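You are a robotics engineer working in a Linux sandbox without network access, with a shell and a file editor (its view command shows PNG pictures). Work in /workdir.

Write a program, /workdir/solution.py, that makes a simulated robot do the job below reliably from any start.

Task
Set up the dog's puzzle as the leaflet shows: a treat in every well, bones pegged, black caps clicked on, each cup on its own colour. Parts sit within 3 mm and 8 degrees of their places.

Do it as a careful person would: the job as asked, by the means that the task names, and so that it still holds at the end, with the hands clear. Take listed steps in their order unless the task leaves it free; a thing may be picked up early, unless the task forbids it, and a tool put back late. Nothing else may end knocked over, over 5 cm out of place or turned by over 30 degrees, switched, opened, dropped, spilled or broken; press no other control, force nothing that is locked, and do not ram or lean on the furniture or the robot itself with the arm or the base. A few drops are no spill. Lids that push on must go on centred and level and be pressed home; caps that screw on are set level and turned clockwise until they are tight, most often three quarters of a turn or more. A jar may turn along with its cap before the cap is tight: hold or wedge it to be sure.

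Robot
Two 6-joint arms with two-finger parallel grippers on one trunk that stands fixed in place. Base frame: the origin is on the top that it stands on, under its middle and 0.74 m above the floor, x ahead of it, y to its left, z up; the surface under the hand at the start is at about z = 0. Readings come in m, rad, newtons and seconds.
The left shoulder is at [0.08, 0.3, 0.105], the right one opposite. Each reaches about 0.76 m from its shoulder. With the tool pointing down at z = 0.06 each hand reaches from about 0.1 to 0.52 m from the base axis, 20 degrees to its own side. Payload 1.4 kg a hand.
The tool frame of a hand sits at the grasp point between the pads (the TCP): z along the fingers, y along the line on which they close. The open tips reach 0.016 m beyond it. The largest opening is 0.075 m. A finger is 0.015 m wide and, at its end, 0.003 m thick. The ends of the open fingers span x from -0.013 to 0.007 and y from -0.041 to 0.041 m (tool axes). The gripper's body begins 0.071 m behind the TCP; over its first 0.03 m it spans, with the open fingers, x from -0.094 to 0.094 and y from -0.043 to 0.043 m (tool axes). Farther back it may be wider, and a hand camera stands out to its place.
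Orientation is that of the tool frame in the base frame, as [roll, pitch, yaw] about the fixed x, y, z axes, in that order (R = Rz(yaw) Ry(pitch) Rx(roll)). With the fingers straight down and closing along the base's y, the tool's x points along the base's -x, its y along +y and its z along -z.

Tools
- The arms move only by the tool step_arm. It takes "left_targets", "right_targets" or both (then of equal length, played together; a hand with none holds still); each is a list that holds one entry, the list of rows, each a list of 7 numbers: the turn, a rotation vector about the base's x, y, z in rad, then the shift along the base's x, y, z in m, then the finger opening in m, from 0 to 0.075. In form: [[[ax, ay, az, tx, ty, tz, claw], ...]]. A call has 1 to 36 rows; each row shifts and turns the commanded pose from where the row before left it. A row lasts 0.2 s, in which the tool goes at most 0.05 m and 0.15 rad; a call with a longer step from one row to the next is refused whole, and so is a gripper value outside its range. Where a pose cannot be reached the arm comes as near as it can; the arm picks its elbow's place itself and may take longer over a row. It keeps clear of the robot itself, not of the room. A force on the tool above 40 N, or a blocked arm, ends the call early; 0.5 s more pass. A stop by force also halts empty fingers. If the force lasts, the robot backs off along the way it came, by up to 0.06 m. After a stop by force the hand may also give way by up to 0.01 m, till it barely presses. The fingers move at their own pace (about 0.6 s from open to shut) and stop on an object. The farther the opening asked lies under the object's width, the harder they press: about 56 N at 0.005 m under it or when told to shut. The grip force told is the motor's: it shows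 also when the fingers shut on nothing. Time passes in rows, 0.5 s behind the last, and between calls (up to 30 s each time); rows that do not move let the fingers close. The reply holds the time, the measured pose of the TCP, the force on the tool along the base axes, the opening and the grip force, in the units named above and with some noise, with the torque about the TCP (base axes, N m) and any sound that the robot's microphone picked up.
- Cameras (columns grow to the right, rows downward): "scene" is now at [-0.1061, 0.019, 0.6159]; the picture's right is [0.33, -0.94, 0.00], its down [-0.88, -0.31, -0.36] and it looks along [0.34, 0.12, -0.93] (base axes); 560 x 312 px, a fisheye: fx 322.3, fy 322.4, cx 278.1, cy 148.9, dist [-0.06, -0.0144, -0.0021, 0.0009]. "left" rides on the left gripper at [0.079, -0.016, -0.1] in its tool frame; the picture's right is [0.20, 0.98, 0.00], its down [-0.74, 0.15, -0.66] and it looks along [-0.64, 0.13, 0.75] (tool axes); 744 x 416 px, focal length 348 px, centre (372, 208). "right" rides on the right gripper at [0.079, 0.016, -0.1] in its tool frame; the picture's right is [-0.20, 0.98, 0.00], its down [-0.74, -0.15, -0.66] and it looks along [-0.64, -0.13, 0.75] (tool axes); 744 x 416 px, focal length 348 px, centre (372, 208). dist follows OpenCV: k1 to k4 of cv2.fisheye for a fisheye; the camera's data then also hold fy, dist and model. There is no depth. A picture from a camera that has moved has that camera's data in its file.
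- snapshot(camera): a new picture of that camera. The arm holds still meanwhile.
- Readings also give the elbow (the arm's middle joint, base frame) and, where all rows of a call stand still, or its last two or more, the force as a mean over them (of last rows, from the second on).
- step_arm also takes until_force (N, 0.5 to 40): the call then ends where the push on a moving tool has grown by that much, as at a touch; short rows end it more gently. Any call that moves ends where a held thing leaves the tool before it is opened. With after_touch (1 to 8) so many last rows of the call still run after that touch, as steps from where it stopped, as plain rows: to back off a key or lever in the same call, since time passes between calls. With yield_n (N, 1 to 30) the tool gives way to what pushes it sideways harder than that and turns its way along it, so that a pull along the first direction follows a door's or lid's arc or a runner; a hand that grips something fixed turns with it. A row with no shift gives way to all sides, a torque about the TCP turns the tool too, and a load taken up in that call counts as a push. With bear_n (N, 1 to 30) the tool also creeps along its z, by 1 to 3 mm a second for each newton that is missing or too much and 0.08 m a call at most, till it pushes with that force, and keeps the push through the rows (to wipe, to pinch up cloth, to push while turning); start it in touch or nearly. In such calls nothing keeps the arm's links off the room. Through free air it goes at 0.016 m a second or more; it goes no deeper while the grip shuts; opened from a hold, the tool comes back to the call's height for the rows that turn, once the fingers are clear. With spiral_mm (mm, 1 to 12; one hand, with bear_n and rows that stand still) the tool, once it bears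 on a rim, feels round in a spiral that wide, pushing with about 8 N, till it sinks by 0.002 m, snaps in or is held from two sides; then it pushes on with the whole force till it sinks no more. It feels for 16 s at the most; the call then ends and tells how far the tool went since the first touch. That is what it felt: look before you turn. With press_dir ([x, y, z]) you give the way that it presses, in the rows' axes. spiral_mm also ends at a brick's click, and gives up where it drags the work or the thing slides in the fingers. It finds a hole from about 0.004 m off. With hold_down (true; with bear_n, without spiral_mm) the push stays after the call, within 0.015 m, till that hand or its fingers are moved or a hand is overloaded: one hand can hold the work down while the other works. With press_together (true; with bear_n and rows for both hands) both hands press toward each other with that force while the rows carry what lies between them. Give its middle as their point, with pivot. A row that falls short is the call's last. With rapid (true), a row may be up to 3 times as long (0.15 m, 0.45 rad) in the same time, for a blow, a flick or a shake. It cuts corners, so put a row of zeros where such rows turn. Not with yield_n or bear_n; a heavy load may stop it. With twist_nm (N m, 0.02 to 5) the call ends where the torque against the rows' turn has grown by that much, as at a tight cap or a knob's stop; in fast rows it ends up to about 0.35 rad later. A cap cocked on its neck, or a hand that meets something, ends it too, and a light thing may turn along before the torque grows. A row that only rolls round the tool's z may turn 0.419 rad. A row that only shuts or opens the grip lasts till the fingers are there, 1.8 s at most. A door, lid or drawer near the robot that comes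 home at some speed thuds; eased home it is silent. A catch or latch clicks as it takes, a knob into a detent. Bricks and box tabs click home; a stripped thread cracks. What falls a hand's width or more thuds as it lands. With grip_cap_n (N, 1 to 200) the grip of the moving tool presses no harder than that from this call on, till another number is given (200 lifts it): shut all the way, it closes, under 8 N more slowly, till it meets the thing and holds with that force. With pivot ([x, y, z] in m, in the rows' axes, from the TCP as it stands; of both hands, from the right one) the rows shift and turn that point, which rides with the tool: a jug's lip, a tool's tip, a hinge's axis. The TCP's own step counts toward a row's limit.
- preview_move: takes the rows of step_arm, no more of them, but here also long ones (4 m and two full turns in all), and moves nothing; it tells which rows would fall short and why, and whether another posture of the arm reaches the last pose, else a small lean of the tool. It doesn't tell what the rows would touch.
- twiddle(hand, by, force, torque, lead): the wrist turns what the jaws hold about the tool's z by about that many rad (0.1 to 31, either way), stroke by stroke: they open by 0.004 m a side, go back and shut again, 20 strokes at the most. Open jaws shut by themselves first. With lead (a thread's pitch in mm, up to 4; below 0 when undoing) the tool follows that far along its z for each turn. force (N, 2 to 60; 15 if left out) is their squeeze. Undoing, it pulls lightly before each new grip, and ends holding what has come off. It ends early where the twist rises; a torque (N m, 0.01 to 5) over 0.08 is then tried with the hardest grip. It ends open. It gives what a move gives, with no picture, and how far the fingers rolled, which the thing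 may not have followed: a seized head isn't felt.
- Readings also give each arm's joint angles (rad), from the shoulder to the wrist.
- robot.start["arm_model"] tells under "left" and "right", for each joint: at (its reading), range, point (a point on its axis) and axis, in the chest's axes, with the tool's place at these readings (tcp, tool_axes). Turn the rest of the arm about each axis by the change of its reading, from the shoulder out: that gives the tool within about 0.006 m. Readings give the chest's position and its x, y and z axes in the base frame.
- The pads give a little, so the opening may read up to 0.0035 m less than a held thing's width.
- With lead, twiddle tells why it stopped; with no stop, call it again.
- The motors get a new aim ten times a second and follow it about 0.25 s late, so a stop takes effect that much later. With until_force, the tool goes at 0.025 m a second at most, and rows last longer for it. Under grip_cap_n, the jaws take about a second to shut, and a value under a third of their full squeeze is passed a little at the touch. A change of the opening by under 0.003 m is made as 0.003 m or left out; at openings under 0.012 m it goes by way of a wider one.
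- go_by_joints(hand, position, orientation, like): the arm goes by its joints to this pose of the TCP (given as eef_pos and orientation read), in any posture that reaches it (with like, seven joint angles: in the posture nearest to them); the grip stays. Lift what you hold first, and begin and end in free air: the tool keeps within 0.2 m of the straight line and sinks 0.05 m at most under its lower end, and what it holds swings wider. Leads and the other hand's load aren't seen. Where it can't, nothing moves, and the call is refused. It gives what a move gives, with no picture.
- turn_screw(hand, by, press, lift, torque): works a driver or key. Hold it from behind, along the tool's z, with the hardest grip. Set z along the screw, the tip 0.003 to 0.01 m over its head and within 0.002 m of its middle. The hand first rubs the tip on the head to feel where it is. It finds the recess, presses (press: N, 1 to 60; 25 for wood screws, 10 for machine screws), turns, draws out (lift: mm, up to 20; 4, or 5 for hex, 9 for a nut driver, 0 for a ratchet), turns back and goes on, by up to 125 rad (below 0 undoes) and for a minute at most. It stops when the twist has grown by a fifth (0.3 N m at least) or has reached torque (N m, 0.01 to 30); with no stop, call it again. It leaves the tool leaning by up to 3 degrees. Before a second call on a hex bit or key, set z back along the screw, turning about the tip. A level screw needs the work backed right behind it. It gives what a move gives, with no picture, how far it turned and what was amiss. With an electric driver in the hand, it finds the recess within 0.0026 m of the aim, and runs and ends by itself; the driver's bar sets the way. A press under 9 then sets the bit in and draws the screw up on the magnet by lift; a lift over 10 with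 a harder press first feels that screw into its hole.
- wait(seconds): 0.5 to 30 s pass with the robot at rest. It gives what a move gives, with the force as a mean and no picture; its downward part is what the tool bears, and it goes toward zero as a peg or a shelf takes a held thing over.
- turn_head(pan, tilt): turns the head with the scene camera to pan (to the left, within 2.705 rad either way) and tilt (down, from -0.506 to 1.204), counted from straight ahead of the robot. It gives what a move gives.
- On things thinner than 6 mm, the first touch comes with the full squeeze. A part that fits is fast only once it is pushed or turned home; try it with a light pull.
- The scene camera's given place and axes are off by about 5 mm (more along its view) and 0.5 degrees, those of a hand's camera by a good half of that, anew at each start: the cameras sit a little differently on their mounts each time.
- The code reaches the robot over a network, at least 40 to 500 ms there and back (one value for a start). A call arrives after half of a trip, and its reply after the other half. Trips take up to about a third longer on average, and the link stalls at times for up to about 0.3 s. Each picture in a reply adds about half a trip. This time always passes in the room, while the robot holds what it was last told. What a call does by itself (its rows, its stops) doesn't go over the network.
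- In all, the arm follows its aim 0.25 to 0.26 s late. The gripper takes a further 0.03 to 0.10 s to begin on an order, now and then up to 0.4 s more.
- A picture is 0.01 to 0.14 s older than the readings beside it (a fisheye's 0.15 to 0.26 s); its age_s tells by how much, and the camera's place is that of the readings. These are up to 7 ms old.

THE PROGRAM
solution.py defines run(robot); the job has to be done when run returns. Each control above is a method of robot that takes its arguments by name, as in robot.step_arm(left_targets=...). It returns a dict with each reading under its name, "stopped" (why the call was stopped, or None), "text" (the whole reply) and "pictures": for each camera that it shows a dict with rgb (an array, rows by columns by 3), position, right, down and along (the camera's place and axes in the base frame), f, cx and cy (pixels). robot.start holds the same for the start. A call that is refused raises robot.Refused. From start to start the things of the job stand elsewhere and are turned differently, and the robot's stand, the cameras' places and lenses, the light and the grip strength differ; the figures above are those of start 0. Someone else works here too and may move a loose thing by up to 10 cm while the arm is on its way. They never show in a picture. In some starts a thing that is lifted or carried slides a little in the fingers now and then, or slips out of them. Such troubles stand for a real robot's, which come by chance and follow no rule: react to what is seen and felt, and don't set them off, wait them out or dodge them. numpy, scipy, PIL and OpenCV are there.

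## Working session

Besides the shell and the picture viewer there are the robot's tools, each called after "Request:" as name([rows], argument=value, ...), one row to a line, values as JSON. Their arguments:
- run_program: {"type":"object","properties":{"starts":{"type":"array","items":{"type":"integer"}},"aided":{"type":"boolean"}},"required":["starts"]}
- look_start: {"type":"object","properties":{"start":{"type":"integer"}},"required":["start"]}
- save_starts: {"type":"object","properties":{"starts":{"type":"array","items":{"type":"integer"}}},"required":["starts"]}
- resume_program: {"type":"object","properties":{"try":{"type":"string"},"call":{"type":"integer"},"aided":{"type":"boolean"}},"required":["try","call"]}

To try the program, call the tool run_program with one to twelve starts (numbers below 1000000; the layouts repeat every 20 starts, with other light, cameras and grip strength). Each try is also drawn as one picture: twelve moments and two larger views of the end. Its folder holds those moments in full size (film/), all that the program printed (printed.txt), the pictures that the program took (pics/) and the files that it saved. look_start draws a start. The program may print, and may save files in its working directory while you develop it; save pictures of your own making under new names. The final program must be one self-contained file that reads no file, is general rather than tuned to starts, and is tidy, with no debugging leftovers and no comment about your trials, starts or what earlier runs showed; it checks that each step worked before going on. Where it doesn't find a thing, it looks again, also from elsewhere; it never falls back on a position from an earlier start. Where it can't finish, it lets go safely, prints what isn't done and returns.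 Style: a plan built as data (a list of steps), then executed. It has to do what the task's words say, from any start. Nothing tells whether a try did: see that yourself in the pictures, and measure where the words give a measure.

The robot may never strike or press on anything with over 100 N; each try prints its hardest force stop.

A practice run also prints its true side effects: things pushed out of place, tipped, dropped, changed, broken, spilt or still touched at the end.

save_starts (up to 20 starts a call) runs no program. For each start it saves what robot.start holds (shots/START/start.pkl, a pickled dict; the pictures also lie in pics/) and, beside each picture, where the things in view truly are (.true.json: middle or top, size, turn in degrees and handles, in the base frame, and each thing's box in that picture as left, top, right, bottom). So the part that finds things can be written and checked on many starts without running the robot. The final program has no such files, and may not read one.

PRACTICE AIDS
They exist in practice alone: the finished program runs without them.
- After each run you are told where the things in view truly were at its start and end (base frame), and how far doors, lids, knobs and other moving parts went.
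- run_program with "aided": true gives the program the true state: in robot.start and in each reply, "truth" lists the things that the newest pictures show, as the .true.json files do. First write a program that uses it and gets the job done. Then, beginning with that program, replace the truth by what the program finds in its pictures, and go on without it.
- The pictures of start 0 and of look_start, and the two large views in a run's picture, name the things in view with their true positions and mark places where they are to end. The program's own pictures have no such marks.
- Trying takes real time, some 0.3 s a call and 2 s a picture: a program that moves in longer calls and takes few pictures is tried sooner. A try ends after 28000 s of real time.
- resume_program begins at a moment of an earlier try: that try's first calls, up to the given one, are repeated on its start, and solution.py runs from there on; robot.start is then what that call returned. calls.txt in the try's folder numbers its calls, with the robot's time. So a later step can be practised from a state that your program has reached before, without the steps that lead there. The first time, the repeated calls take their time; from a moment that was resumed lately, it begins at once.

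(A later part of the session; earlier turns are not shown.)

```bash
cd /workdir; cat src/d_survey.py
```

```text
# ------------------------------------------------------------------------------ looking around

CELL = 0.002
MAP_X, MAP_Y = np.arange(0.66, -0.07, -CELL), np.arange(0.9, -0.9, -CELL)
MAP = np.stack([*np.meshgrid(MAP_X, MAP_Y, indexing="ij"), np.zeros((len(MAP_X), len(MAP_Y)))], -1)
BALL = unit(np.array([p for p in product((-1, 0, 1), repeat=3) if any(p)], float))


def map_point(column, row, height=0.0):
    return np.array([MAP_X[0] - CELL * row, MAP_Y[0] - CELL * column, height])


def map_cell(point):
    """The row and the column of a point."""
    return tuple(np.clip(np.round(([MAP_X[0], MAP_Y[0]] - point[:2]) / CELL).astype(int), 0, np.array(MAP.shape[:2]) - 1))


def disc(cells):
    return cv2.getStructuringElement(cv2.MORPH_ELLIPSE, (cells, cells))


def smooth(image, metres):
    return cv2.GaussianBlur(image, (0, 0), metres / CELL)


def opened(mask, cells):
    return cv2.morphologyEx(np.uint8(mask), cv2.MORPH_OPEN, disc(cells)) > 0


def grown(mask, cells):
    return cv2.dilate(np.uint8(mask), disc(cells)) > 0


def blobs(mask):
    """The connected parts of a mask as arrays of (column, row), the largest first."""
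    _, labels = cv2.connectedComponents(np.uint8(mask))
    rows, columns = np.nonzero(labels)
    order = np.argsort(labels[rows, columns], kind="stable")
    cuts = np.flatnonzero(np.diff(labels[rows, columns][order])) + 1
    parts = np.split(np.stack([columns, rows], 1)[order], cuts)
    return sorted((part for part in parts if len(part)), key=len, reverse=True)


def from_above(view, height):
    """The picture laid out on a level plane, and which cells of that map the view shows."""
    pixels = view.project(MAP + Z * height)
    ahead = (MAP + Z * height - view.pose[0]) @ view.pose[1][:, 2] > 0.02
    return sample(view.rgb, pixels), view.shows(pixels, border=1) & ahead


def hide_arm(view, hand, q):
    pose, points, _ = links(hand, q)
    base, shoulder, elbow, wrist, palm, _ = points
    bend = elbow + 0.06 * unit(np.cross(np.cross(wrist - elbow, shoulder - elbow), -(wrist - elbow)))
    for a, b in [(base * [1, 1, 0], shoulder), (shoulder, elbow), (elbow, bend), (bend, wrist), (wrist, palm),
                 (palm, carry(pose, [-0.044, 0, -0.09]))]:
        for part in np.linspace(0, 0.75, 4):
            view.hide(np.vstack([a + (b - a) * t + 0.05 * BALL for t in (part, part + 0.25)]))
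    view.hide(carry(pose, list(product((-0.1, 0.11), (-0.055, 0.055), (-0.13, -0.06)))))
    view.hide(carry(pose, [*product((-0.06, 0.02), (-0.07, 0.07), [-0.06]), *product((-0.02, 0.02), (-0.055, 0.055), [0.03])]))


def level_pose(pose, height):
    return np.append(pose[0][:2], height), about_z(heading(pose[1][:, 0]))


def turned_in_view(view, pose, shift, roll=0.0):
    """The pose at which a thing shows shifted by some pixels, and rolled about the line of sight."""
    sight = pose[0] - view.pose[0]
    target = view.on_plane(view.project(pose[0]) + shift, pose[0][2]) - view.pose[0]
    rotation = swing(sight, target) @ turn(roll * unit(sight))
    return view.pose[0] + rotation @ sight, rotation @ pose[1]


def find_board(view):
    """The board's rough pose and the colours of its rings, or None."""
    rgb, seen = from_above(view, BOARD_TOP)
    blue = blobs(opened(seen & (likeness(to_hsv(rgb), "blue") > 0.5), 3))
    if not blue or len(blue[0]) * CELL**2 < 1.5 * BOARD_HALF.prod():
        return None
    corners = np.array([map_point(*c, BOARD_TOP) for c in cv2.boxPoints(cv2.minAreaRect(np.float32(blue[0])))])
    short = min(corners[1] - corners[0], corners[2] - corners[1], key=norm)
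    annulus = np.vstack([r * level(np.arange(16) * np.pi / 8) for r in (0.017, 0.022)])
    options = []
    for yaw in (heading(short), heading(-short)):
        pose = corners.mean(0), about_z(yaw)
        hsv = sample(view.hsv, view.project(carry(pose, np.array(RINGS)[:, None] + annulus)))
        match = np.array([likeness(hsv, colour).mean(1) for colour in CUP_COLOURS])
        order = max(permutations(range(4)), key=lambda p: match[p, range(4)].sum())
        options.append((match[order, range(4)].sum(), pose, [CUP_COLOURS[i] for i in order]))
    return max(options, key=lambda option: option[0])[1:]


def fit_board(view, outline, pose, information, span, rolls=(0.0,)):
    """Fits the board, which may show up to span pixels off."""
    options = []
    for roll in rolls:
        shifts, scores = search_shifts(view, outline, turned_in_view(view, pose, 0, roll), span, max(2.0, span / 24))
        options.append((scores.max(), turned_in_view(view, pose, shifts[scores.argmax()], roll)))
    start = max(options, key=lambda option: option[0])[1]
    reaches = (12, 8, 5, 3, 2, 2) if view.fisheye is None else (4, 3, 2, 2)
    return fit_outline([view], outline, start, information, reaches, prior=pose)


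def filled(cells):
    """The mask of the hull of some map cells."""
    return cv2.fillConvexPoly(np.zeros(MAP.shape[:2], np.uint8), cv2.convexHull(np.int32(cells)), 1) > 0


def within(box, points, margin=0.0):
    """Which points lie over a box (pose, half sizes)."""
    return (np.abs(carry(inverse(box[0]), points))[..., :2] < box[1][:2] + margin).all(-1)


def board_box(board):
    return shifted(board, -Z * BOARD_TOP / 2), np.append(BOARD_HALF, BOARD_TOP / 2)


class Table:
    """What stays on the table: the mat, the leaflet and other clutter, read from head camera views."""
    CLUTTER_HEIGHT, LEAFLET_LEAN = 0.1, 0.38

    def __init__(self, views, board):
        rgb, seen = from_above(views[0], MAT_TOP / 2)
        for view in views[1:]:
            other, also = from_above(view, MAT_TOP / 2)
            rgb, seen = np.where(seen[..., None], rgb, other), seen | also
        hsv = to_hsv(smooth(rgb, 0.002))
        wood, grey, white = (seen & (likeness(hsv, colour) > 0.5) for colour in ("wood", "mat", "white"))
        self.top = filled(np.vstack([b for b in blobs(opened(wood, 9)) if len(b) > 6000]))
        trunk = TRUNK.distances(MAP.reshape(-1, 3) + Z * 0.03, floor=-1)
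        self.trunk = trunk.reshape(seen.shape) < 0.007
        self.mat = self.fit_mat(grown(opened(grey, 7), 5) & grown(opened(wood, 5), 5) & ~grown(self.trunk, 15), board)
        logs = np.log(smooth(rgb, 0.002) + 12)
        grain = np.abs(logs - smooth(logs, 0.008))
        tint = np.abs((logs - smooth(logs, 0.008)) @ [1, -1, 0])
        odd = (np.abs((hsv[..., 0] - np.median(hsv[wood, 0]) + 180) % 360 - 180) > 7.5) | (hsv[..., 1] < 0.16)
        odd |= (grain[..., 1] > 0.13) | (smooth(tint, 0.003) > 0.035)
        odd &= seen & ~within(self.mat, MAP, 0.004) & ~grown(self.trunk, 15)
        free = views[0].seen_from(views[0].pose)
        for kind, pose, score in spot_large_parts(free, self.top, self.mat, CUPS.values(), False):
            if score > (0.6 if kind.shape.colour == "yellow" else 0.45):
                free.hide(carry(pose, kind.shape.corners), margin=2)
        odd &= from_above(free, MAT_TOP / 2)[1] | ~from_above(views[0], MAT_TOP / 2)[1]
        self.boxes, self.columns, self.clutter = [], [], np.zeros_like(seen)
        for cells in blobs(binary_fill_holes(opened(smooth(np.float32(odd), 0.007) > 0.5, 19))):
            if len(cells) * CELL**2 > 0.005:
                mask = np.zeros_like(seen)
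                mask[cells[:, 1], cells[:, 0]] = True
                self.clutter |= mask
                paper = MAP[opened(mask & white & odd & within(self.mat, MAP * Y + X * self.mat[0][0][0]), 3)] + Z * MAT_TOP / 2
                if len(paper) < len(cells) / 2 or not self.add_leaflet(paper, views[0].pose[0]):
                    self.add_heap(mask)

    @staticmethod
    def fit_mat(border, board):
        """The rectangle round the board whose sides pass through most of the border cells."""
        local, options = carry(inverse(board), MAP[border]), []
        for yaw in np.arange(-0.3, 0.3, 0.004):
            sides, votes = [], 0
            for axis, sign in product((0, 1), (-1, 1)):
                counts, bounds = np.histogram(sign * local @ about_z(yaw)[:, axis], np.arange(BOARD_HALF[axis], 0.55, CELL))
                counts = np.convolve(counts, [1, 2, 2, 2, 1], "same")
                sides.append(sign * (bounds[counts.argmax()] + CELL / 2))
                votes += counts.max()
            options.append((votes, yaw, np.reshape(sides, (2, 2))))
        _, yaw, sides = max(options, key=lambda option: option[0])
        axes = board[1] @ about_z(yaw)
        return (board[0] * [1, 1, 0] + axes[:, :2] @ sides.mean(1), axes), np.append(np.ptp(sides, axis=1) / 2, MAT_TOP)

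    def add_leaflet(self, points, eye):
        """Takes a wide white patch behind the mat for the leaflet, which leans back. Tells whether it did."""
        near = np.percentile(carry(inverse(self.mat[0]), points)[:, 0], 1)
        foot = chain(self.mat[0], (X * near, about_y(self.LEAFLET_LEAN)))
        points, eye = carry(inverse(foot), points), carry(inverse(foot), eye)
        across = (eye + (points - eye) * eye[0] / (eye[0] - points[:, :1]))[:, 1]
        left, right = np.percentile(across, [0.3, 99.7])
        if near < 0.1 or right - left < 0.2:
            return False
        half = np.array([0.08, (right - left) / 2 + 0.004, 0.3])
        self.boxes.append(((carry(foot, [half[0] - 0.003, (left + right) / 2, 0.9 * half[2]]), foot[1]), half))
        return True

    def add_heap(self, mask):
        """Something of unknown shape, taken to be highest in its middle. Its fringe may be just shadow."""
        depth = cv2.distanceTransform(np.uint8(mask), cv2.DIST_L2, 3)[::8, ::8] * CELL
        for point, inward in zip(MAP[::8, ::8][depth > 0.005], depth[depth > 0.005]):
            self.columns.append([*point[:2], 0.011, min(0.025 + 2.2 * inward, self.CLUTTER_HEIGHT), inward > 0.025])

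    def heights(self, point, board, margin=0.0):
        """The heights of the surfaces that may lie under a point known to within the margin."""
        found = []
        for box, height in ((board_box(board), BOARD_TOP), (self.mat, MAT_TOP)):
            if within(box, point, margin):
                found.append(height)
            if within(box, point, -margin):
                return found
        return found + [0.0]


def standing_out(channel, size, radius, spare=1):
    """By how much each spot of a map exceeds its surroundings all round, but for some spare directions."""
    steps = np.round(level(np.arange(12) * np.pi / 6)[:, :2] * radius / CELL).astype(int)
    around = np.array([np.roll(blurred, step, (0, 1)) for blurred in [smooth(channel, 0.003)] for step in steps])
    return np.maximum(smooth(channel, size) - np.sort(around, axis=0)[-1 - spare], 0)


def spot_small_parts(view, allowed):
    """Treats by their red core or pale body, caps as dark spots, pegs as orange ones: (kind, point, score)."""
    rgb, seen = from_above(view, 0.024)
    red, green, blue = np.log(np.moveaxis(rgb, -1, 0) + 12)
    middle, wide = to_hsv(smooth(rgb, 0.003)), to_hsv(smooth(rgb, 0.006))
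    pale = np.minimum(green, green - 2 * (0.4 - red + blue))
    core = standing_out(red - green, 0.002, 0.01) * likeness(wide, "warm")
    body = standing_out(pale, 0.005, 0.023) * likeness(wide, "warm")
    orange = standing_out(red - (green + blue) / 2, 0.005, 0.022, 2) * likeness(middle, "orange")
    evidence = {TREAT: core / 0.2 + body / 0.5 - np.maximum(orange - 0.3, 0) * 8,
                CAP: standing_out(-np.maximum.reduce([red, green, blue]), 0.005, 0.025) * likeness(middle, "black") / 0.5,
                PEG: orange / 0.45}
    for kind, score in evidence.items():
        peaks = (score >= cv2.dilate(score, disc(15))) & (score > 0.12) & allowed & ~grown(~seen, 7)
        for row, column in np.argwhere(peaks):
            yield kind, map_point(column, row, 0.024), np.tanh(score[row, column])


def attitudes(kind, fallen):
    """Ways in which a part may rest on a level surface."""
    if not kind.round:
        return [about_z(a) @ about_y(flip) for a in np.arange(24) * np.pi / 12 for flip in (0, np.pi)[:1 + fallen]]
    sides = [lying(kind, a) for a in np.arange(6 if kind.reversible else 12) * np.pi / 6]
    return [np.eye(3)] + (sides + [about_y(np.pi)][kind.reversible:] if fallen else [])


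def seeds(cells, area):
    """The middle of a patch and, if it is larger than one part, points spread over it."""
    found = [cells.mean(0)]
    for _ in range(min(int(1.5 * len(cells) * CELL**2 / area), 8) if len(cells) * CELL**2 > area else 0):
        far = cells[norm(cells[:, None] - np.array(found)).min(1).argmax()]
        found.append(cells[norm(cells - far) * CELL < 0.8 * np.sqrt(area)].mean(0))
    return [map_point(*seed, MAT_TOP) for seed in found]


def spot_large_parts(view, allowed, mat, kinds, fallen):
    """Cups and bones, by their outline at patches of their colour: (kind, pose, score)."""
    rgb, seen = from_above(view, 0.024)
    hsv = to_hsv(rgb)
    on_mat = hsv[within(mat, MAP) & seen, 2]
    pale = min(1.4 * np.median(on_mat), 0.85) if len(on_mat) > 1000 else 0.55
    for kind in kinds:
        coloured = (likeness(hsv, kind.shape.colour) > 0.5) & (hsv[..., 2] > pale * (kind is BONE))
        for cells in blobs(opened(allowed & seen & binary_fill_holes(coloured), 9))[:5]:
            for centre in seeds(cells, 0.007 if kind is BONE else 0.0035):
                span, options = norm(view.project(centre + 0.026 * X) - view.project(centre)), []
                for axes in attitudes(kind, fallen):
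                    pose = resting(kind, centre, axes)
                    shifts, scores = search_shifts(view, kind.shape, pose, span, span / 8)
                    position = view.on_plane(view.project(pose[0]) + shifts[scores.argmax()], pose[0][2])
                    options.append((kind, (position, axes), scores.max()))
                for _, pose, _ in sorted(options, key=lambda option: -option[2])[:3]:
                    pose = fit_outline([view], kind.shape, pose, spread(0.01, 0.01, 0.001, 0.01, 0.01, 0.2), (4, 3, 2)).pose
                    options.append((kind, pose, search_shifts(view, kind.shape, pose, 0)[1][0]))
                yield max(options, key=lambda option: option[2])


def overlap(a, b):
    """Whether two parts are too near each other to be both there."""
    return norm((a.pose[0] - b.pose[0])[:2]) < 0.4 * (a.kind.width + b.kind.width) + 0.024 * (a.kind is b.kind is BONE)


def spot_parts(view, kinds, table, board, seated, untouched):
    """Everything in a view that may be a loose part. Once parts have been handled, they may have fallen anywhere."""
    allowed = ~grown(~table.top, 25) & ~table.trunk & grown(~table.clutter, 19)
    if untouched:
        allowed &= ~within(board_box(board), MAP, -0.004)
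    found = [(kind, (point - Z * 0.004, np.eye(3)), score) for kind, point, score in spot_small_parts(view, allowed) if kind in kinds]
    found += spot_large_parts(view, allowed & ~table.clutter, table.mat,
                              [kind for kind in (BONE, *CUPS.values()) if kind in kinds], not untouched)
    fringe, parts = grown(table.clutter, 9), []
    for kind, pose, score in sorted(found, key=lambda spot: -spot[2]):
        pixel = view.project(pose[0])
        ground = max(table.heights(pose[0], board)[0], MAT_TOP * within(table.mat, pose[0], 0.015))
        part = Part(kind, (view.on_plane(pixel, resting(kind, Z * ground, pose[1])[0][2]), pose[1]), score)
        if ground == BOARD_TOP and kind in (TREAT, CAP) or fringe[map_cell(view.on_plane(pixel, MAT_TOP / 2))] and kind not in CUPS.values():
            part.score *= 0.4
        is_ring = kind not in (TREAT, PEG) and norm(carry(board, RINGS) - view.on_plane(pixel, BOARD_TOP)).min() < RING_RADIUS
        if not is_ring and not any(overlap(part, other) for other in parts if other.kind is kind):
            parts.append(part)
    free = view.seen_from(view.pose)
    for part in seated:
        free.hide(carry(part.pose, part.kind.shape.corners), margin=1)
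    parts = [part for part in parts if free.shows(view.project(part.pose[0]), border=1)]
    for kind in (*CUPS.values(), PEG, BONE, TREAT, CAP):
        missing = KIT[kind] - sum(part.kind is kind for part in seated)
        for part in sorted((part for part in parts if part.kind is kind), key=lambda part: -part.score):
            if not free.shows(view.project(part.pose[0]), border=1):
                part.score *= 0.3
            elif missing <= 0:
                part.score = 0.4 + (part.score - 0.4) * (0.1 if part.score > 0.4 else 1)
            elif part.score > 0.45:
                missing -= 1
                free.hide(carry(part.pose, kind.shape.corners), margin=1)
    return [part for part in parts if part.score > 0.15]


# --------------------------------------------------------------------------------- looking closely

def in_sight(view, points):
    """Which points a hand camera sees well enough to make out a part."""
    return view.shows(view.project(points), border=25) & (norm(points - view.pose[0]) < 0.35)


def refined(view, kind, pose, loose=0.0):
    """Fits a resting part; a loose one may lie higher or lower, and lean more."""
    lean = 0.03 + 0.3 * loose
    prior = spread(0.01, 0.01, 0.001 + 0.004 * loose, lean, lean, 0.2)
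    fit = fit_outline([view], kind.shape, pose, prior, (5, 3, 2, 2))
    part = Part(kind, (fit.pose[0], axes_along(fit.pose[1][:, 2]) if kind.round else fit.pose[1]))
    shown = fit.count / len(kind.shape(carry(inverse(fit.pose), view.pose[0])))
    part.score = fit.score * min(1, shown / 0.7)
    if kind in (TREAT, CAP):
        part.score += face_evidence(view, part) * min(1, part.score / 0.3)
    return part


def face_evidence(view, part):
    """What the colour of a treat or a cap, and the end of it that shows, add to the score of its fit.

    That end is evenly lit, and has a dark core or bore unless it is a cap's top.
    """
    def colour(pixels):
        return to_hsv(np.median(sample(view.rgb, pixels[None])[0], 0))

    around, middle = level(np.arange(24) * np.pi / 12), view.project(part.pose[0])
    size = 0.011 * view.focal[0] / norm(part.pose[0] - view.pose[0])
    body, ground = (np.vstack([middle + around[:, :2] * size * scale for scale in scales]) for scales in ([0.7], [1.7, 2.2]))
    wood = likeness(sample(view.hsv, ground[None])[0], "wood") > 0.5
    body, ground = colour(body), colour(ground[wood] if part.kind is TREAT and wood.mean() > 0.15 else ground)
    own = COLOUR_INDEX["black" if part.kind is CAP else "biscuit"]
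    facing = unit(carry(inverse(part.pose), view.pose[0]))[2]
    rings = view.project(carry(part.pose, np.array([0.0025, 0.0055, 0.0078])[:, None, None] * around + Z * np.sign(facing) * part.kind.half))
    shade = np.log(sample(view.rgb, rings)[..., 1] + 6)
    shows = np.clip((abs(facing) - 0.15) / 0.25, 0, 1)
    end = np.clip((np.median(shade[2]) - np.median(shade[0]) - 0.25) / 0.2, -1, 1)
    if part.kind is TREAT:
        return 0.3 * (stands_out(body, ground, own, 1.0) - 0.8) + 0.15 * shows * end
    if facing > 0:
        end = np.clip((0.3 - np.ptp(np.percentile(shade, [8, 92]))) / 0.15, -1, 1)
    elif facing < -0.5:
        end = min(end, 4 * stands_out(colour(rings[2]), ground, own, 1.0) - 2.5)
    return 0.3 * (stands_out(body, ground, own, 1.0) - 1) + 0.13 * (shows * end + 0.7 * shows - 0.9)


def measure(view, guess, span, table, board):
    """The best fit of a part that lies within span of the guess, in any way in which it may rest."""
    kind, centre = guess.kind, guess.pose[0]
    pixel, reach = view.project(centre), span * view.focal[0] / norm(centre - view.pose[0])

    def placed(axes, ground):
        height = resting(kind, Z * ground, axes)[0][2]
        shifts, scores = search_shifts(view, kind.shape, (view.on_plane(pixel, height), axes), reach, max(2.0, reach / 14))
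        return scores.max(), (view.on_plane(pixel + shifts[scores.argmax()], height), axes)

    def fitted(pose, loose):
        part = refined(view, kind, pose, loose)
        lowest = carry(part.pose, kind.shape.corners)[:, 2].min()
        sag = min((height - lowest for height in table.heights(part.pose[0], board, 0.008 + kind.width * loose)), key=abs)
        part.sag = sag * (abs(sag) < 0.007)
        part.pose = shifted(part.pose, Z * part.sag)
        part.score -= 0.08 * loose + 0.15 * (abs(sag) > 0.004)
        if guess.doubt < 0.006 and not kind.reversible:
            part.score += 0.03 * part.pose[1][:, 2] @ guess.pose[1][:, 2]
        return part

    def best_of(ways, count, loose):
        options = sorted((placed(axes, ground) for axes, ground in ways), key=lambda option: -option[0])
        return [fitted(pose, loose) for _, pose in options[:count]]

    grounds = table.heights(centre, board, span + kind.width / 2)
    parts = best_of(product(attitudes(kind, True), grounds), 9, 0.0)
    if guess.doubt < 0.004:
        parts += best_of([(guess.pose[1], carry(guess.pose, kind.shape.corners)[:, 2].min())], 1, float(guess.tilt > 0.1))
    if len(grounds) > 1 or grounds[0] == BOARD_TOP:
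        base = np.eye(3) if kind.round else max(parts, key=lambda part: part.score).pose[1]
        leaning = [turn(level(a) * lean) @ base for a in np.arange(8) * np.pi / 4 for lean in ((0.25, 0.45, 0.65) if kind.round else (0.12, 0.25))]
        parts += best_of(product(leaning, grounds), 9, 1.0)
    log('   options', *['%.2f t%d z%d' % (p.score, np.degrees(p.tilt), p.pose[0][2] * 1000) for p in parts])  #D
    return max(parts, key=lambda part: part.score)


def well_is_filled(view, seat, rim):
    """Whether a well shows the warm colour of a treat's top, which may lie in deep shade."""
    points = carry(seat, np.vstack([r * level(np.arange(16) * np.pi / 8) for r in (0.002, 0.004, 0.006, 0.008)]) + Z * TREAT.half)
    rays = view.pose[0] - points
    mouth = points + rays * (rim - points[:, 2:]) / rays[:, 2:]
    pixels = view.project(points[norm((mouth - seat[0])[:, :2]) < WELL_RADIUS - 0.002])
    pixels = pixels[view.shows(pixels)]
    if len(pixels) < 8:
        return False
    red, _, blue = sample(view.rgb, pixels).T + 6
    log('   well', len(pixels), np.percentile(red / blue, [10, 25, 50, 90]).round(2).tolist(), int(red.mean()))  #D
    return np.percentile(red / blue, 25) > 1.3


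def measure_held(view, mount, part):
    """The fit of a held part in the tool's frame. It is taken to have slid or swung only where that fits clearly better."""
    def slid(pitch):
        pose = part.pose[0], about_y(pitch) @ part.pose[1]
        shifts, scores = search_shifts(view, part.kind.shape, pose, 30)
        best = (scores * (1 - norm(shifts) / 150)).argmax()
        return scores[best] * (1 - 0.2 * abs(pitch)), shifted(pose, view.pose[1][:, :2] @ shifts[best] * metres)

    def fitted(pose):
        return fit_outline([view], part.kind.shape, pose, spread(0.002, 0.0005, 0.0015, 0.04, 0.1, 0.06), (6, 4, 3, 2, 2),
                           prior=(part.pose[0], pose[1]))

    view, metres = view.seen_from(mount), norm(part.pose[0] - mount[0]) / view.focal[0]
    near, far = fitted(part.pose), fitted(max(map(slid, (-0.5, -0.25, 0, 0.25, 0.5)), key=lambda option: option[0])[1])
    fit = far if far.score > near.score + 0.08 + 0.3 * norm(difference(far.pose, near.pose)[3:]) else near
    return Part(part.kind, fit.pose, fit.score)
```

```bash
cd /workdir; cat src/a_geometry.py src/c_arm.py; cat t6.py t5.py
```

```text
"""Sets up the dog's puzzle in the leaflet's order: treats, bones, caps, pegs, cups.

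The head camera tells roughly where things are. The hand cameras then fit each thing's outline,
and every look at the board also calibrates that arm. Lengths are in m, angles in rad, and a
pose is a pair (position, rotation matrix) in the base frame.
"""
from contextlib import suppress
from copy import copy
from dataclasses import dataclass
from functools import partial
from itertools import islice, permutations, product

import cv2
import numpy as np
from scipy.ndimage import binary_erosion, binary_fill_holes
from scipy.spatial.transform import Rotation

# ---------------------------------------------------------------------------------- geometry

MOST_TROUBLES = 14  #D
def log(*a): pass  #D
def keep(*a, **k): pass  #D
X, Y, Z = np.eye(3)
ORIGIN = np.zeros(3), np.eye(3)


def turn(vector):
    return Rotation.from_rotvec(vector).as_matrix()


def turn_of(matrix):
    return Rotation.from_matrix(matrix).as_rotvec()


def about_x(a):
    c, s = np.cos(a), np.sin(a)
    return np.array([[1, 0, 0], [0, c, -s], [0, s, c]])


def about_y(a):
    c, s = np.cos(a), np.sin(a)
    return np.array([[c, 0, s], [0, 1, 0], [-s, 0, c]])


def about_z(a):
    c, s = np.cos(a), np.sin(a)
    return np.array([[c, -s, 0], [s, c, 0], [0, 0, 1]])


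def norm(v):
    return np.linalg.norm(v, axis=-1)


def dot(a, b):
    return (a * b).sum(-1)


def unit(v):
    return v / (norm(v)[..., None] + 1e-12)


def wrap(a):
    return (a + np.pi) % (2 * np.pi) - np.pi


def heading(v):
    return np.arctan2(v[1], v[0])


def level(a):
    """Level unit vectors with the headings a."""
    return np.stack([np.cos(a), np.sin(a), np.zeros_like(a)], -1)


def angle_between(a, b):
    return np.arccos(np.clip(unit(a) @ unit(b), -1, 1))


def swing(a, b):
    """The least rotation that takes direction a to direction b."""
    axis = np.cross(a, b)
    return turn((unit(axis) if norm(axis) > 1e-9 else X) * angle_between(a, b))


def chain(a, b):
    return a[0] + a[1] @ b[0], a[1] @ b[1]


def inverse(a):
    return -a[1].T @ a[0], a[1].T


def carry(pose, points):
    return np.asarray(points) @ pose[1].T + pose[0]


def shifted(pose, by):
    return pose[0] + by, pose[1]


def nudged(pose, step):
    return pose[0] + step[:3], turn(step[3:]) @ pose[1]


def difference(a, b):
    return np.concatenate([a[0] - b[0], turn_of(a[1] @ b[1].T)])


def axes_along(up):
    """The axes whose z points along up and whose y is level."""
    return about_z(heading(up)) @ about_y(angle_between(up, Z))


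def tool_axes(yaw, lean=0.0):
    """Fingers down, the camera facing along yaw; a lean points the fingers the way it faces."""
    return about_z(yaw) @ about_y(np.pi - lean)


# -------------------------------------------------------------------------------- kinematics

SIDE = {"left": 1.0, "right": -1.0}
UPPER_ARM, FOREARM, ELBOW_BEND, WRIST = 0.264, np.hypot(0.245, 0.06), np.arctan2(0.06, 0.245), 0.074
WRIST_TO_TCP = np.array([0.044, 0.0, 0.1663])
JOINT_LOW = np.array([-2.583, -1.536, ELBOW_BEND + 0.15, -1.536, 0.035, -2.059])
JOINT_HIGH = np.array([3.019, 2.059, 3.054, 1.536, 3.107, 2.059])
FULL_GAP = 0.075
TIP = 0.0165
PAD = np.array([-0.002, 0.0, TIP - 0.005])


def arm_base(hand):
    return np.array([0.06, 0.3 * SIDE[hand], 0.105])


def links(hand, q):
    """The tool's pose, and a point on and the direction of each joint's axis."""
    s = SIDE[hand]
    base = arm_base(hand)
    r1 = about_z(-s * q[0])
    shoulder = base + 0.02 * r1[:, 0]
    elbow = shoulder + UPPER_ARM * (r1 @ about_y(q[1]))[:, 2]
    r3 = r1 @ about_y(q[1] + q[2] - np.pi / 2)
    wrist = elbow + r3 @ [0.245, 0.0, 0.06]
    r4 = r3 @ about_y(q[3])
    palm = wrist + WRIST * r4[:, 0]
    axes = r4 @ about_z(s * (q[4] - np.pi / 2)) @ about_x(-s * q[5]) @ about_y(np.pi / 2)
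    points = np.array([base, shoulder, elbow, wrist, palm, palm])
    directions = np.array([-s * Z, r1[:, 1], r1[:, 1], r1[:, 1], s * r4[:, 2], -s * axes[:, 2]])
    return (palm + axes @ WRIST_TO_TCP, axes), points, directions


def forward(hand, q):
    return links(hand, q)[0]


def solve_joints(hand, pose):
    """The joint angles for a tool pose (or an array of them), elbow up; NaN where the arm is too short."""
    s = SIDE[hand]
    x, y, z = np.moveaxis(pose[0] - pose[1] @ WRIST_TO_TCP - arm_base(hand), -1, 0)
    bearing = np.arctan2(y, x)
    (y_out, y_across, y_up), (z_out, z_across, z_up) = (
        (dot(axis, level(bearing)), dot(axis, level(bearing + np.pi / 2)), axis[..., 2])
        for axis in (pose[1][..., 1], pose[1][..., 2]))
    pitch, side = np.arctan2(-z_up, z_out), np.arcsin(np.clip(z_across, -1, 1))
    out, up = np.hypot(x, y) - 0.02 - WRIST * np.cos(pitch), z + WRIST * np.sin(pitch)
    cosine = (out**2 + up**2 - UPPER_ARM**2 - FOREARM**2) / (2 * UPPER_ARM * FOREARM)
    fold = np.arccos(np.where(np.abs(cosine) < 1, cosine, np.nan))
    q2 = np.arctan2(out, up) - np.arctan2(FOREARM * np.sin(fold), UPPER_ARM + FOREARM * cosine)
    q3 = fold + ELBOW_BEND
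    roll = np.arctan2(y_out * np.sin(pitch) + y_up * np.cos(pitch),
                      y_across * np.cos(side) + (y_up * np.sin(pitch) - y_out * np.cos(pitch)) * np.sin(side))
    return np.stack([-s * bearing, q2, q3, pitch - q2 - q3 + np.pi / 2, np.pi / 2 + s * side, -s * roll], -1)


def joint_margins(q):
    return np.nan_to_num(np.minimum(q - JOINT_LOW, JOINT_HIGH - q), nan=-1.0)


def jacobian(hand, q, point=np.zeros(3)):
    """Shift of a point of the tool and turn of the tool, per joint."""
    pose, points, directions = links(hand, q)
    return np.vstack([np.cross(directions, carry(pose, point) - points).T, directions.T])


def gravity_torques(hand, q):
    pose, points, directions = links(hand, q)
    masses = [((points[1] + points[2]) / 2, 1.2, 2), ((points[2] + points[3]) / 2, 1.0, 3),
              (points[4], 0.7, 4), (points[4] + pose[1] @ [0.01, 0.0, 0.07], 0.6, 6)]
    torques = np.zeros(6)
    for centre, kg, n in masses:
        lever = centre - points[:n]
        torques[:n] += 9.81 * kg * (lever[:, 0] * directions[:n, 1] - lever[:, 1] * directions[:n, 0])
    return torques


# ----------------------------------------------------------------------------------- the arms

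class Trouble(Exception):
    """A step went wrong in a way that another look and another try may mend."""


class NoWay(Trouble):
    """An arm can't get somewhere; it hasn't moved."""


class Calibration:
    """Where an arm's tool truly is, from its readings.

    The unknowns are the joints' zero errors, their sag under gravity, the hand camera's mount,
    and how far the board lies from where it is taken to be.
    """
    ZERO, SAG, MOUNT, STAND = slice(0, 6), slice(6, 12), slice(12, 18), slice(18, 21)
    USUAL = np.concatenate([np.zeros(6), [0, 0.0012, 0.003, 0.008, 0.012, 0], np.zeros(9)])
    PRIOR = spread(*[0.03] * 6, 1e-5, 0.001, 0.003, 0.008, 0.015, 0.005, *[0.003] * 3, *[0.005] * 3, 0.008, 0.008, 0.0008)
    SCATTER = np.diag([0.0004] * 3 + [0.0015] * 3) ** 2

    def __init__(self, hand):
        self.hand = hand
        self.values = self.USUAL.copy()
        self.information = self.PRIOR
        self.sightings = []
        self.mount_seen = []

    @property
    def mount(self):
        return nudged(CAMERA_MOUNT[self.hand], self.values[self.MOUNT])

    def joint_errors(self, q):
        return self.values[self.ZERO] + self.values[self.SAG] * gravity_torques(self.hand, q)

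    def tool(self, q):
        return shifted(forward(self.hand, q + self.joint_errors(q)), self.values[self.STAND])

    def joints(self, pose):
        """The readings at which the tool truly has this pose."""
        q = solve_joints(self.hand, shifted(pose, -self.values[self.STAND]))
        return q - self.joint_errors(q - self.values[self.ZERO])

    def slopes(self, q):
        """How the camera's pose changes with each unknown."""
        by_joint = jacobian(self.hand, q, self.mount[0])
        return np.hstack([by_joint, by_joint * gravity_torques(self.hand, q), np.kron(np.eye(2), self.tool(q)[1]), np.eye(6, 3)])

    def update(self):
        for _ in range(3):
            lhs, rhs = self.PRIOR.copy(), self.PRIOR @ (self.USUAL - self.values)
            for mount, doubt in self.mount_seen:
                weight = np.linalg.inv(doubt)
                lhs[self.MOUNT, self.MOUNT] += weight
                rhs[self.MOUNT] += weight @ difference(mount, self.mount)
            for q, camera, doubt in self.sightings:
                miss = difference(camera, chain(self.tool(q), self.mount))
                rows, weight = self.slopes(q), np.linalg.inv(doubt + self.SCATTER)
                weight /= (1 + miss @ weight @ miss / 40) ** (len(self.sightings) > 5)
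                lhs += rows.T @ weight @ rows
                rhs += rows.T @ weight @ miss
            self.values = self.values + np.linalg.solve(lhs, rhs)
            self.information = lhs


class Arm:
    """Moves one arm to true poses. Friction leaves each joint behind its aim, so the aim leads."""
    LIMIT_MARGIN = 0.04

    def __init__(self, robot, hand):
        self.robot, self.hand = robot, hand
        self.calibration = Calibration(hand)
        self.lead = np.array([[-0.009, -0.022, -0.019, -0.014, -0.012, -0.011],
                              [0.009, 0.017, 0.013, 0.012, 0.013, 0.011]])
        self.opening = FULL_GAP
        self.held = None
        self.heard = ""
        self.adrift = False     # whether a push or a stop has left the aim unknown
        self.refused = []       # postures that it couldn't get to
        self.read(robot.start)
        self.aim = self.q.copy()

    def read(self, reply):
        axes = Rotation.from_euler("xyz", reply[f"{self.hand}_orientation"]).as_matrix()
        q = solve_joints(self.hand, (np.array(reply[f"{self.hand}_eef_pos"]), axes))
        self.q = np.delete(reply[f"{self.hand}_joint angles"], 2) if np.isnan(q).any() else q
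        self.gap = reply[f"{self.hand}_finger_gap"]
        self.force = np.array(reply[f"{self.hand}_force"])  #D
        self.heard += str(reply.get("heard", ""))
        self.reply = reply

    @property
    def pose(self):
        return self.calibration.tool(self.q)

    def joints(self, pose, spare=0.0):
        """The readings for a true pose, or None where it is out of reach."""
        q = self.calibration.joints(pose)
        return q if joint_margins(q).min() > self.LIMIT_MARGIN + spare else None

    def play(self, rows, **options):
        """Plays rows of a shift and a turn each."""
        for first in range(0, len(rows), 36):
            call = [[float(v) for v in (*row[3:], *row[:3], self.opening)] for row in rows[first:first + 36]]
            self.read(self.robot.step_arm(**{f"{self.hand}_targets": [call]}, **options))
            if self.reply["stopped"] or "out of reach" in self.reply["text"]:
                self.adrift = True
                self.refused += [self.q] * ("out of reach" in self.reply["text"])
                raise Trouble(f"the {self.hand} arm stopped: {self.reply['stopped'] or 'out of reach'}")

    def send(self, aims):
        """Plays joint aims, one a row."""
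        poses = [forward(self.hand, q) for q in [self.aim, *aims]]
        rows = []
        for a, b in zip(poses, poses[1:]):
            step = difference(b, a)
            pieces = int(np.ceil(max(norm(step[:3]) / 0.048, norm(step[3:]) / 0.145, 1e-9)))
            rows += [step / pieces] * pieces
        self.play(rows)
        self.aim = np.array(aims[-1])

    def follow(self, path):
        """Goes through joint readings, one a row, and leaves each aim where friction holds the joint best."""
        start, aim, at, aims = self.q, self.aim, self.q, []
        sense, travel = np.zeros(6), np.zeros(6)
        needed = np.ptp([start, *path], axis=0) > 0.0015
        for q in path:
            moves = needed & (np.abs(q - at) > 0.0008)
            new_sense = np.where(moves, np.sign(q - at), sense)
            travel = np.where(new_sense == sense, travel, 0) + moves * np.abs(q - at)
            sense = new_sense
            lead = np.where(sense > 0, self.lead[1], self.lead[0])
            if not aims:
                aims.append(np.where(moves, at + 0.7 * lead, aim))
            aim = np.where(moves, q + lead, aim)
            at = np.where(moves, q, at)
            aims.append(aim)
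        self.send(aims + [aim] * 4 + [at + self.lead.mean(0)])
        for j in np.flatnonzero(travel > 0.0008):
            side = int(sense[j] > 0)
            lead = np.clip((aim[j] - self.q[j]) * sense[j], 0.002, 0.045) * sense[j]
            self.lead[side, j] += 0.6 * (lead - self.lead[side, j])

    def sweep(self, stops):
        """Goes by its joints through the stops, easing in and out."""
        stops = np.array([self.q, *stops])
        lengths = [max(norm(difference(forward(self.hand, a), forward(self.hand, b))[:3]) / 0.035,
                       np.abs(a - b).max() / 0.11, 1e-3) for a, b in zip(stops, stops[1:])]
        marks = np.concatenate([[0], np.cumsum(lengths)])
        count = int(np.ceil(marks[-1])) + 2
        pace = np.minimum(np.minimum(np.arange(count) + 0.7, np.arange(count)[::-1] + 0.4), 2)
        at = np.cumsum(pace) / pace.sum() * marks[-1]
        self.follow(np.stack([np.interp(at, marks, stops[:, j]) for j in range(6)], 1))

    def slide(self, pose, pace=0.008):
        """Goes in a straight line to a true pose, at pace metres a row."""
        start = self.pose
        step = difference(pose, start)
        count = int(np.ceil(max(norm(step[:3]) / pace, norm(step[3:]) / 0.08, 1e-9)))
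        path = [self.calibration.joints(nudged(start, step * part)) for part in np.arange(1, count + 1) / count]
        if joint_margins(np.array(path)).min() < 0.02:
            raise Trouble(f"a pose is out of the {self.hand} arm's reach")
        self.follow(path)

    def settle(self, pose, point=PAD, within=0.0005):
        """Slides to a true pose, and trims the joints that best bring a point of the tool home."""
        weights = np.array([1, 1, 0.6, 0.07, 0.07, 0.05])
        if norm(difference(pose, self.pose) * weights) > 0.002:
            self.slide(pose)
        for _ in range(3):
            miss = difference(chain(pose, (point, np.eye(3))), chain(self.pose, (point, np.eye(3)))) * weights
            log('   settle', miss[:3] / weights[:3] * 1000, np.degrees(miss[3:] / weights[3:]))  #D
            slopes, options = jacobian(self.hand, self.q, point) * weights[:, None], []
            for chosen in np.array(list(product((0, 1), repeat=6))):
                change = np.linalg.lstsq(slopes * chosen, miss, rcond=1e-3)[0]
                scatter = norm(slopes.T) * chosen * (0.0016 + 0.1 * np.abs(change))
                options.append((norm(np.append(miss - slopes @ change, scatter)), change))
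            left, change = min(options, key=lambda option: option[0])
            if norm(miss) < within or left > 0.9 * norm(miss):
                return
            self.follow([self.q + change])

    def as_read(self, shift):
        """A true shift of the tool, as the readings would tell it."""
        slopes = jacobian(self.hand, self.q + self.calibration.joint_errors(self.q))
        return jacobian(self.hand, self.q) @ np.linalg.solve(slopes, np.append(shift, np.zeros(3)))

    def bear(self, force, rows, sideways=np.zeros(3), **options):
        """Lets the tool creep straight down till it pushes with the force."""
        self.adrift = True
        try:
            self.play([self.as_read(sideways) / rows] * rows, bear_n=force, press_dir=self.as_read(-Z)[:3].tolist(), **options)
        except Trouble as trouble:
            log('   bear:', trouble)  #D
            if "spiral_mm" not in options:
                raise
        log('   bear', force, options, self.force, self.reply['text'].split('head pan, tilt')[1].split('\n', 1)[1:])  #D

    def rise(self, height):
        """Goes straight up. If the aim is unknown, it is then set afresh."""
        if not self.adrift:
            return self.slide(shifted(self.pose, Z * height))
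        goal = self.pose[0][2] + height
        with suppress(Trouble):
            for _ in range(3):
                left = goal - self.pose[0][2]
                if left > 0.006:
                    rows = int(left / 0.008) + 2
                    self.play([self.as_read(Z * (left + 0.006)) / rows] * rows)
        self.aim = self.q + self.lead.mean(0)
        position, axes = forward(self.hand, self.aim)
        self.read(self.robot.go_by_joints(hand=self.hand, position=position.tolist(),
                                          orientation=Rotation.from_matrix(axes).as_euler("xyz").tolist(),
                                          like=list(self.reply[f"{self.hand}_joint angles"])))
        self.adrift = False
        log('   resync', 'short %.1f' % ((goal - self.pose[0][2]) * 1000), self.lead.ravel() * 1000)  #D

    def set_fingers(self, opening, rows=3, **options):
        self.opening = float(np.clip(opening, 0, FULL_GAP))
        self.play([np.zeros(6)] * rows, **options)

    def look(self):
        picture = self.robot.snapshot(camera=self.hand)["pictures"][self.hand]
        view = View(picture, chain(self.pose, self.calibration.mount))
        hide_fingers(view, self.pose, self.gap)
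        return view

    def fit_mount(self, view):
        """Learns the camera's mount from where the empty fingers show in a view."""
        own = copy(view)
        own.pose, own.hidden = self.calibration.mount, np.zeros_like(view.hidden)
        fit = fit_outline([own], finger_outline(self.gap), ORIGIN, spread(*[0.004] * 3, *[0.005] * 3), (12, 8, 5, 3, 2))
        if fit.score > 0.35:
            self.calibration.mount_seen.append(camera_seen(own, fit, ORIGIN))
            self.calibration.update()
        return fit


from t5 import *
def why(job,p):
    room=job.room(p)
    for s in job.stations(p,room):
      for a in job.arms:
        st,b,c=s.table(a)
        for g in np.argsort(c)[:5]:
            if c[g]==np.inf: break
            sp=b[g].argmin();tool=chain(s.pose,(s.grasps.points[g,sp],s.grasps.axes[g,sp]));gap=s.grasps.widths[g]+FINGER_PLAY;P=hand_points(gap);f=P[:,2]>-.03;o=''
            for pose in (tool,backed_off(tool,.02),backed_off(tool,.04),shifted(tool,Z*.04)):
                q=a.joints(pose)
                if q is None: o+=' X';continue
                W=carry(pose,P);R={'col':Room(room.columns,[],[]),**{'box%d'%i:Room(np.zeros((0,5)),[x],[]) for i,x in enumerate(room.boxes)},'trunk':TRUNK,'mat':Room(np.zeros((0,5)),[room.mat])}
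                D={k:r.distances(W,floor=-1) for k,r in R.items()};D['floor']=W[:,2]
                for m,n in ((f,'f'),(~f,'b')):
                    k=min(D,key=lambda k:D[k][m].min())
                    if D[k][m].min()<.006: o+=' %s:%s %.1f'%(n,k,D[k][m].min()*1000)
                it=room_to_itself(a.hand,q,gap)
                o+=' self %.0f'%(it*1000)*int(it<.015)+' |'
            print('   ',a.hand,g,'%.1f'%c[g],'lean %d'%np.degrees(angle_between(-tool[1][:,2],Z)),'camside %d'%np.sign(-tool[1][2,0]),o)
if __name__=='__main__':
  for it in sys.argv[1:]:
    n,x,y=map(int,it.split(','));job,T=lay(n);job.loose=true_parts(job,T)
    for a in job.arms: a.refused=[]
    p=min(job.loose,key=lambda p:norm(p.pose[0][:2]*1000-[x,y]));job.loose=[o for o in job.loose if o.kind is not TREAT]
    print(n,p.kind.name,p.pose[0]*1000,[(np.int32(b[0][0]*1000),np.int32(b[1]*1000)) for b in job.table.boxes]);why(job,p)
"""planner on the 20 layouts with true poses"""
from lay2 import *
core.log=lambda *a:LOG.append(' '.join(map(str,a)))
def true_parts(job,T):
    out=[];off=np.median([np.array(t['centre'])-p.pose[0] for t in T for p in job.loose if p.kind is kind_of(t) and p.kind is not BONE and t['tilt']<3 and norm(p.pose[0]-t['centre'])<.02],0)*[1,1,0]
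    for t in T:
        k=kind_of(t)
        if not k: continue
        c=np.array(t['centre'])-off;tilt=np.radians(t['tilt']);mat=job.table.mat
        if k is BONE:
            near=min((p for p in job.loose if p.kind is BONE),key=lambda p:norm(p.pose[0]-c));ax=near.pose[1];c=c+ax[:,0]*.01
        elif tilt<.05: ax=np.eye(3)
        else:
            l=carry(inverse(mat[0]),c);i=np.argmax(np.abs(l[:2])-mat[1][:2]);out_=mat[0][1][:,i]*np.sign(l[i]);ax=about_z(heading(out_))@about_y(tilt)
        out.append(Part(k,(c,ax),1.,.002))
    for k in KIT:
        for p in job.loose:
            if p.kind is k and not within(board_box(job.board),p.pose[0]) and p.pose[0][1]<.3 and sum(o.kind is k for o in out)<KIT[k] and not any(overlap(p,o) for o in out):
                c=p.pose[0].copy();l=carry(inverse(job.table.mat[0]),c);ax=p.pose[1]
                if k is CAP and abs(abs(l[0])-job.table.mat[1][0]-.006)<.012: ax=about_z(np.pi)@about_y(.45);c=carry(job.table.mat[0],[-job.table.mat[1][0]-.01,l[1],.013])
                else: c=resting(k,c*[1,1,0]+Z*job.table.heights(c,job.board)[0],ax)[0]
                out.append(Part(k,(c,ax),1.,.002))
    return out
if __name__=='__main__':
 for n in map(int,sys.argv[1:] or range(20)):
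    job,T=lay(n);job.loose=true_parts(job,T);job.plan=make_plan(['green','red','yellow','purple'])
    job.table.trunk=TRUNK.distances(MAP.reshape(-1,3)+Z*.03,floor=-1).reshape(MAP.shape[:2])<.007
    job.stuck=[];job.in_vain=[]
    for a in job.arms: a.refused=[]
    T0=time.time();line=''
    for s in job.plan:
        p=job.choose_part(s)
        for k in range(6):
            LOG=[];t=time.time();m=job.choose_move(p,s);t=time.time()-t
            if m is None or m.cost>2.2 or not m.goal.step: print('  ',n,s.name,np.int32(p.pose[0]*1000),'tilt %d'%np.degrees(p.tilt),'t%.1f'%t,*LOG,'' if m is None else 'leans %d %d'%tuple(np.degrees(angle_between(-x[1][:,2],Z)) for x in (m.take,m.leave)))
            if m is None: break
            a=m.arm
            for o in job.arms:
                if o is not a: o.q=Job.PARKED
            try:
                a.opening=a.gap=m.width+.012;q=a.joints(backed_off(m.take,RISE));route(a,q,job.room());a.q=a.joints(shifted(m.take,Z*RISE))
                a.held=Part(p.kind,chain(inverse(m.take),p.pose));job.loose.remove(p);q=a.joints(shifted(m.leave,Z*m.goal.rise));route(a,q,job.room());a.q=q
            except NoWay as e: print('  ',n,s.name,e,a.held is not None)
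            a.held=None
            if p in job.loose: job.loose.remove(p)
            if m.goal.step: line+=' %s%d'%(a.hand[0],np.degrees(angle_between(-m.leave[1][:,2],Z)));break
            p=Part(p.kind,m.goal.rest,1.,.002);job.loose.append(p)
        if p in job.loose: job.loose.remove(p)
        s.done=True
    print(n,'%.0fs'%(time.time()-T0),line,flush=True)
```

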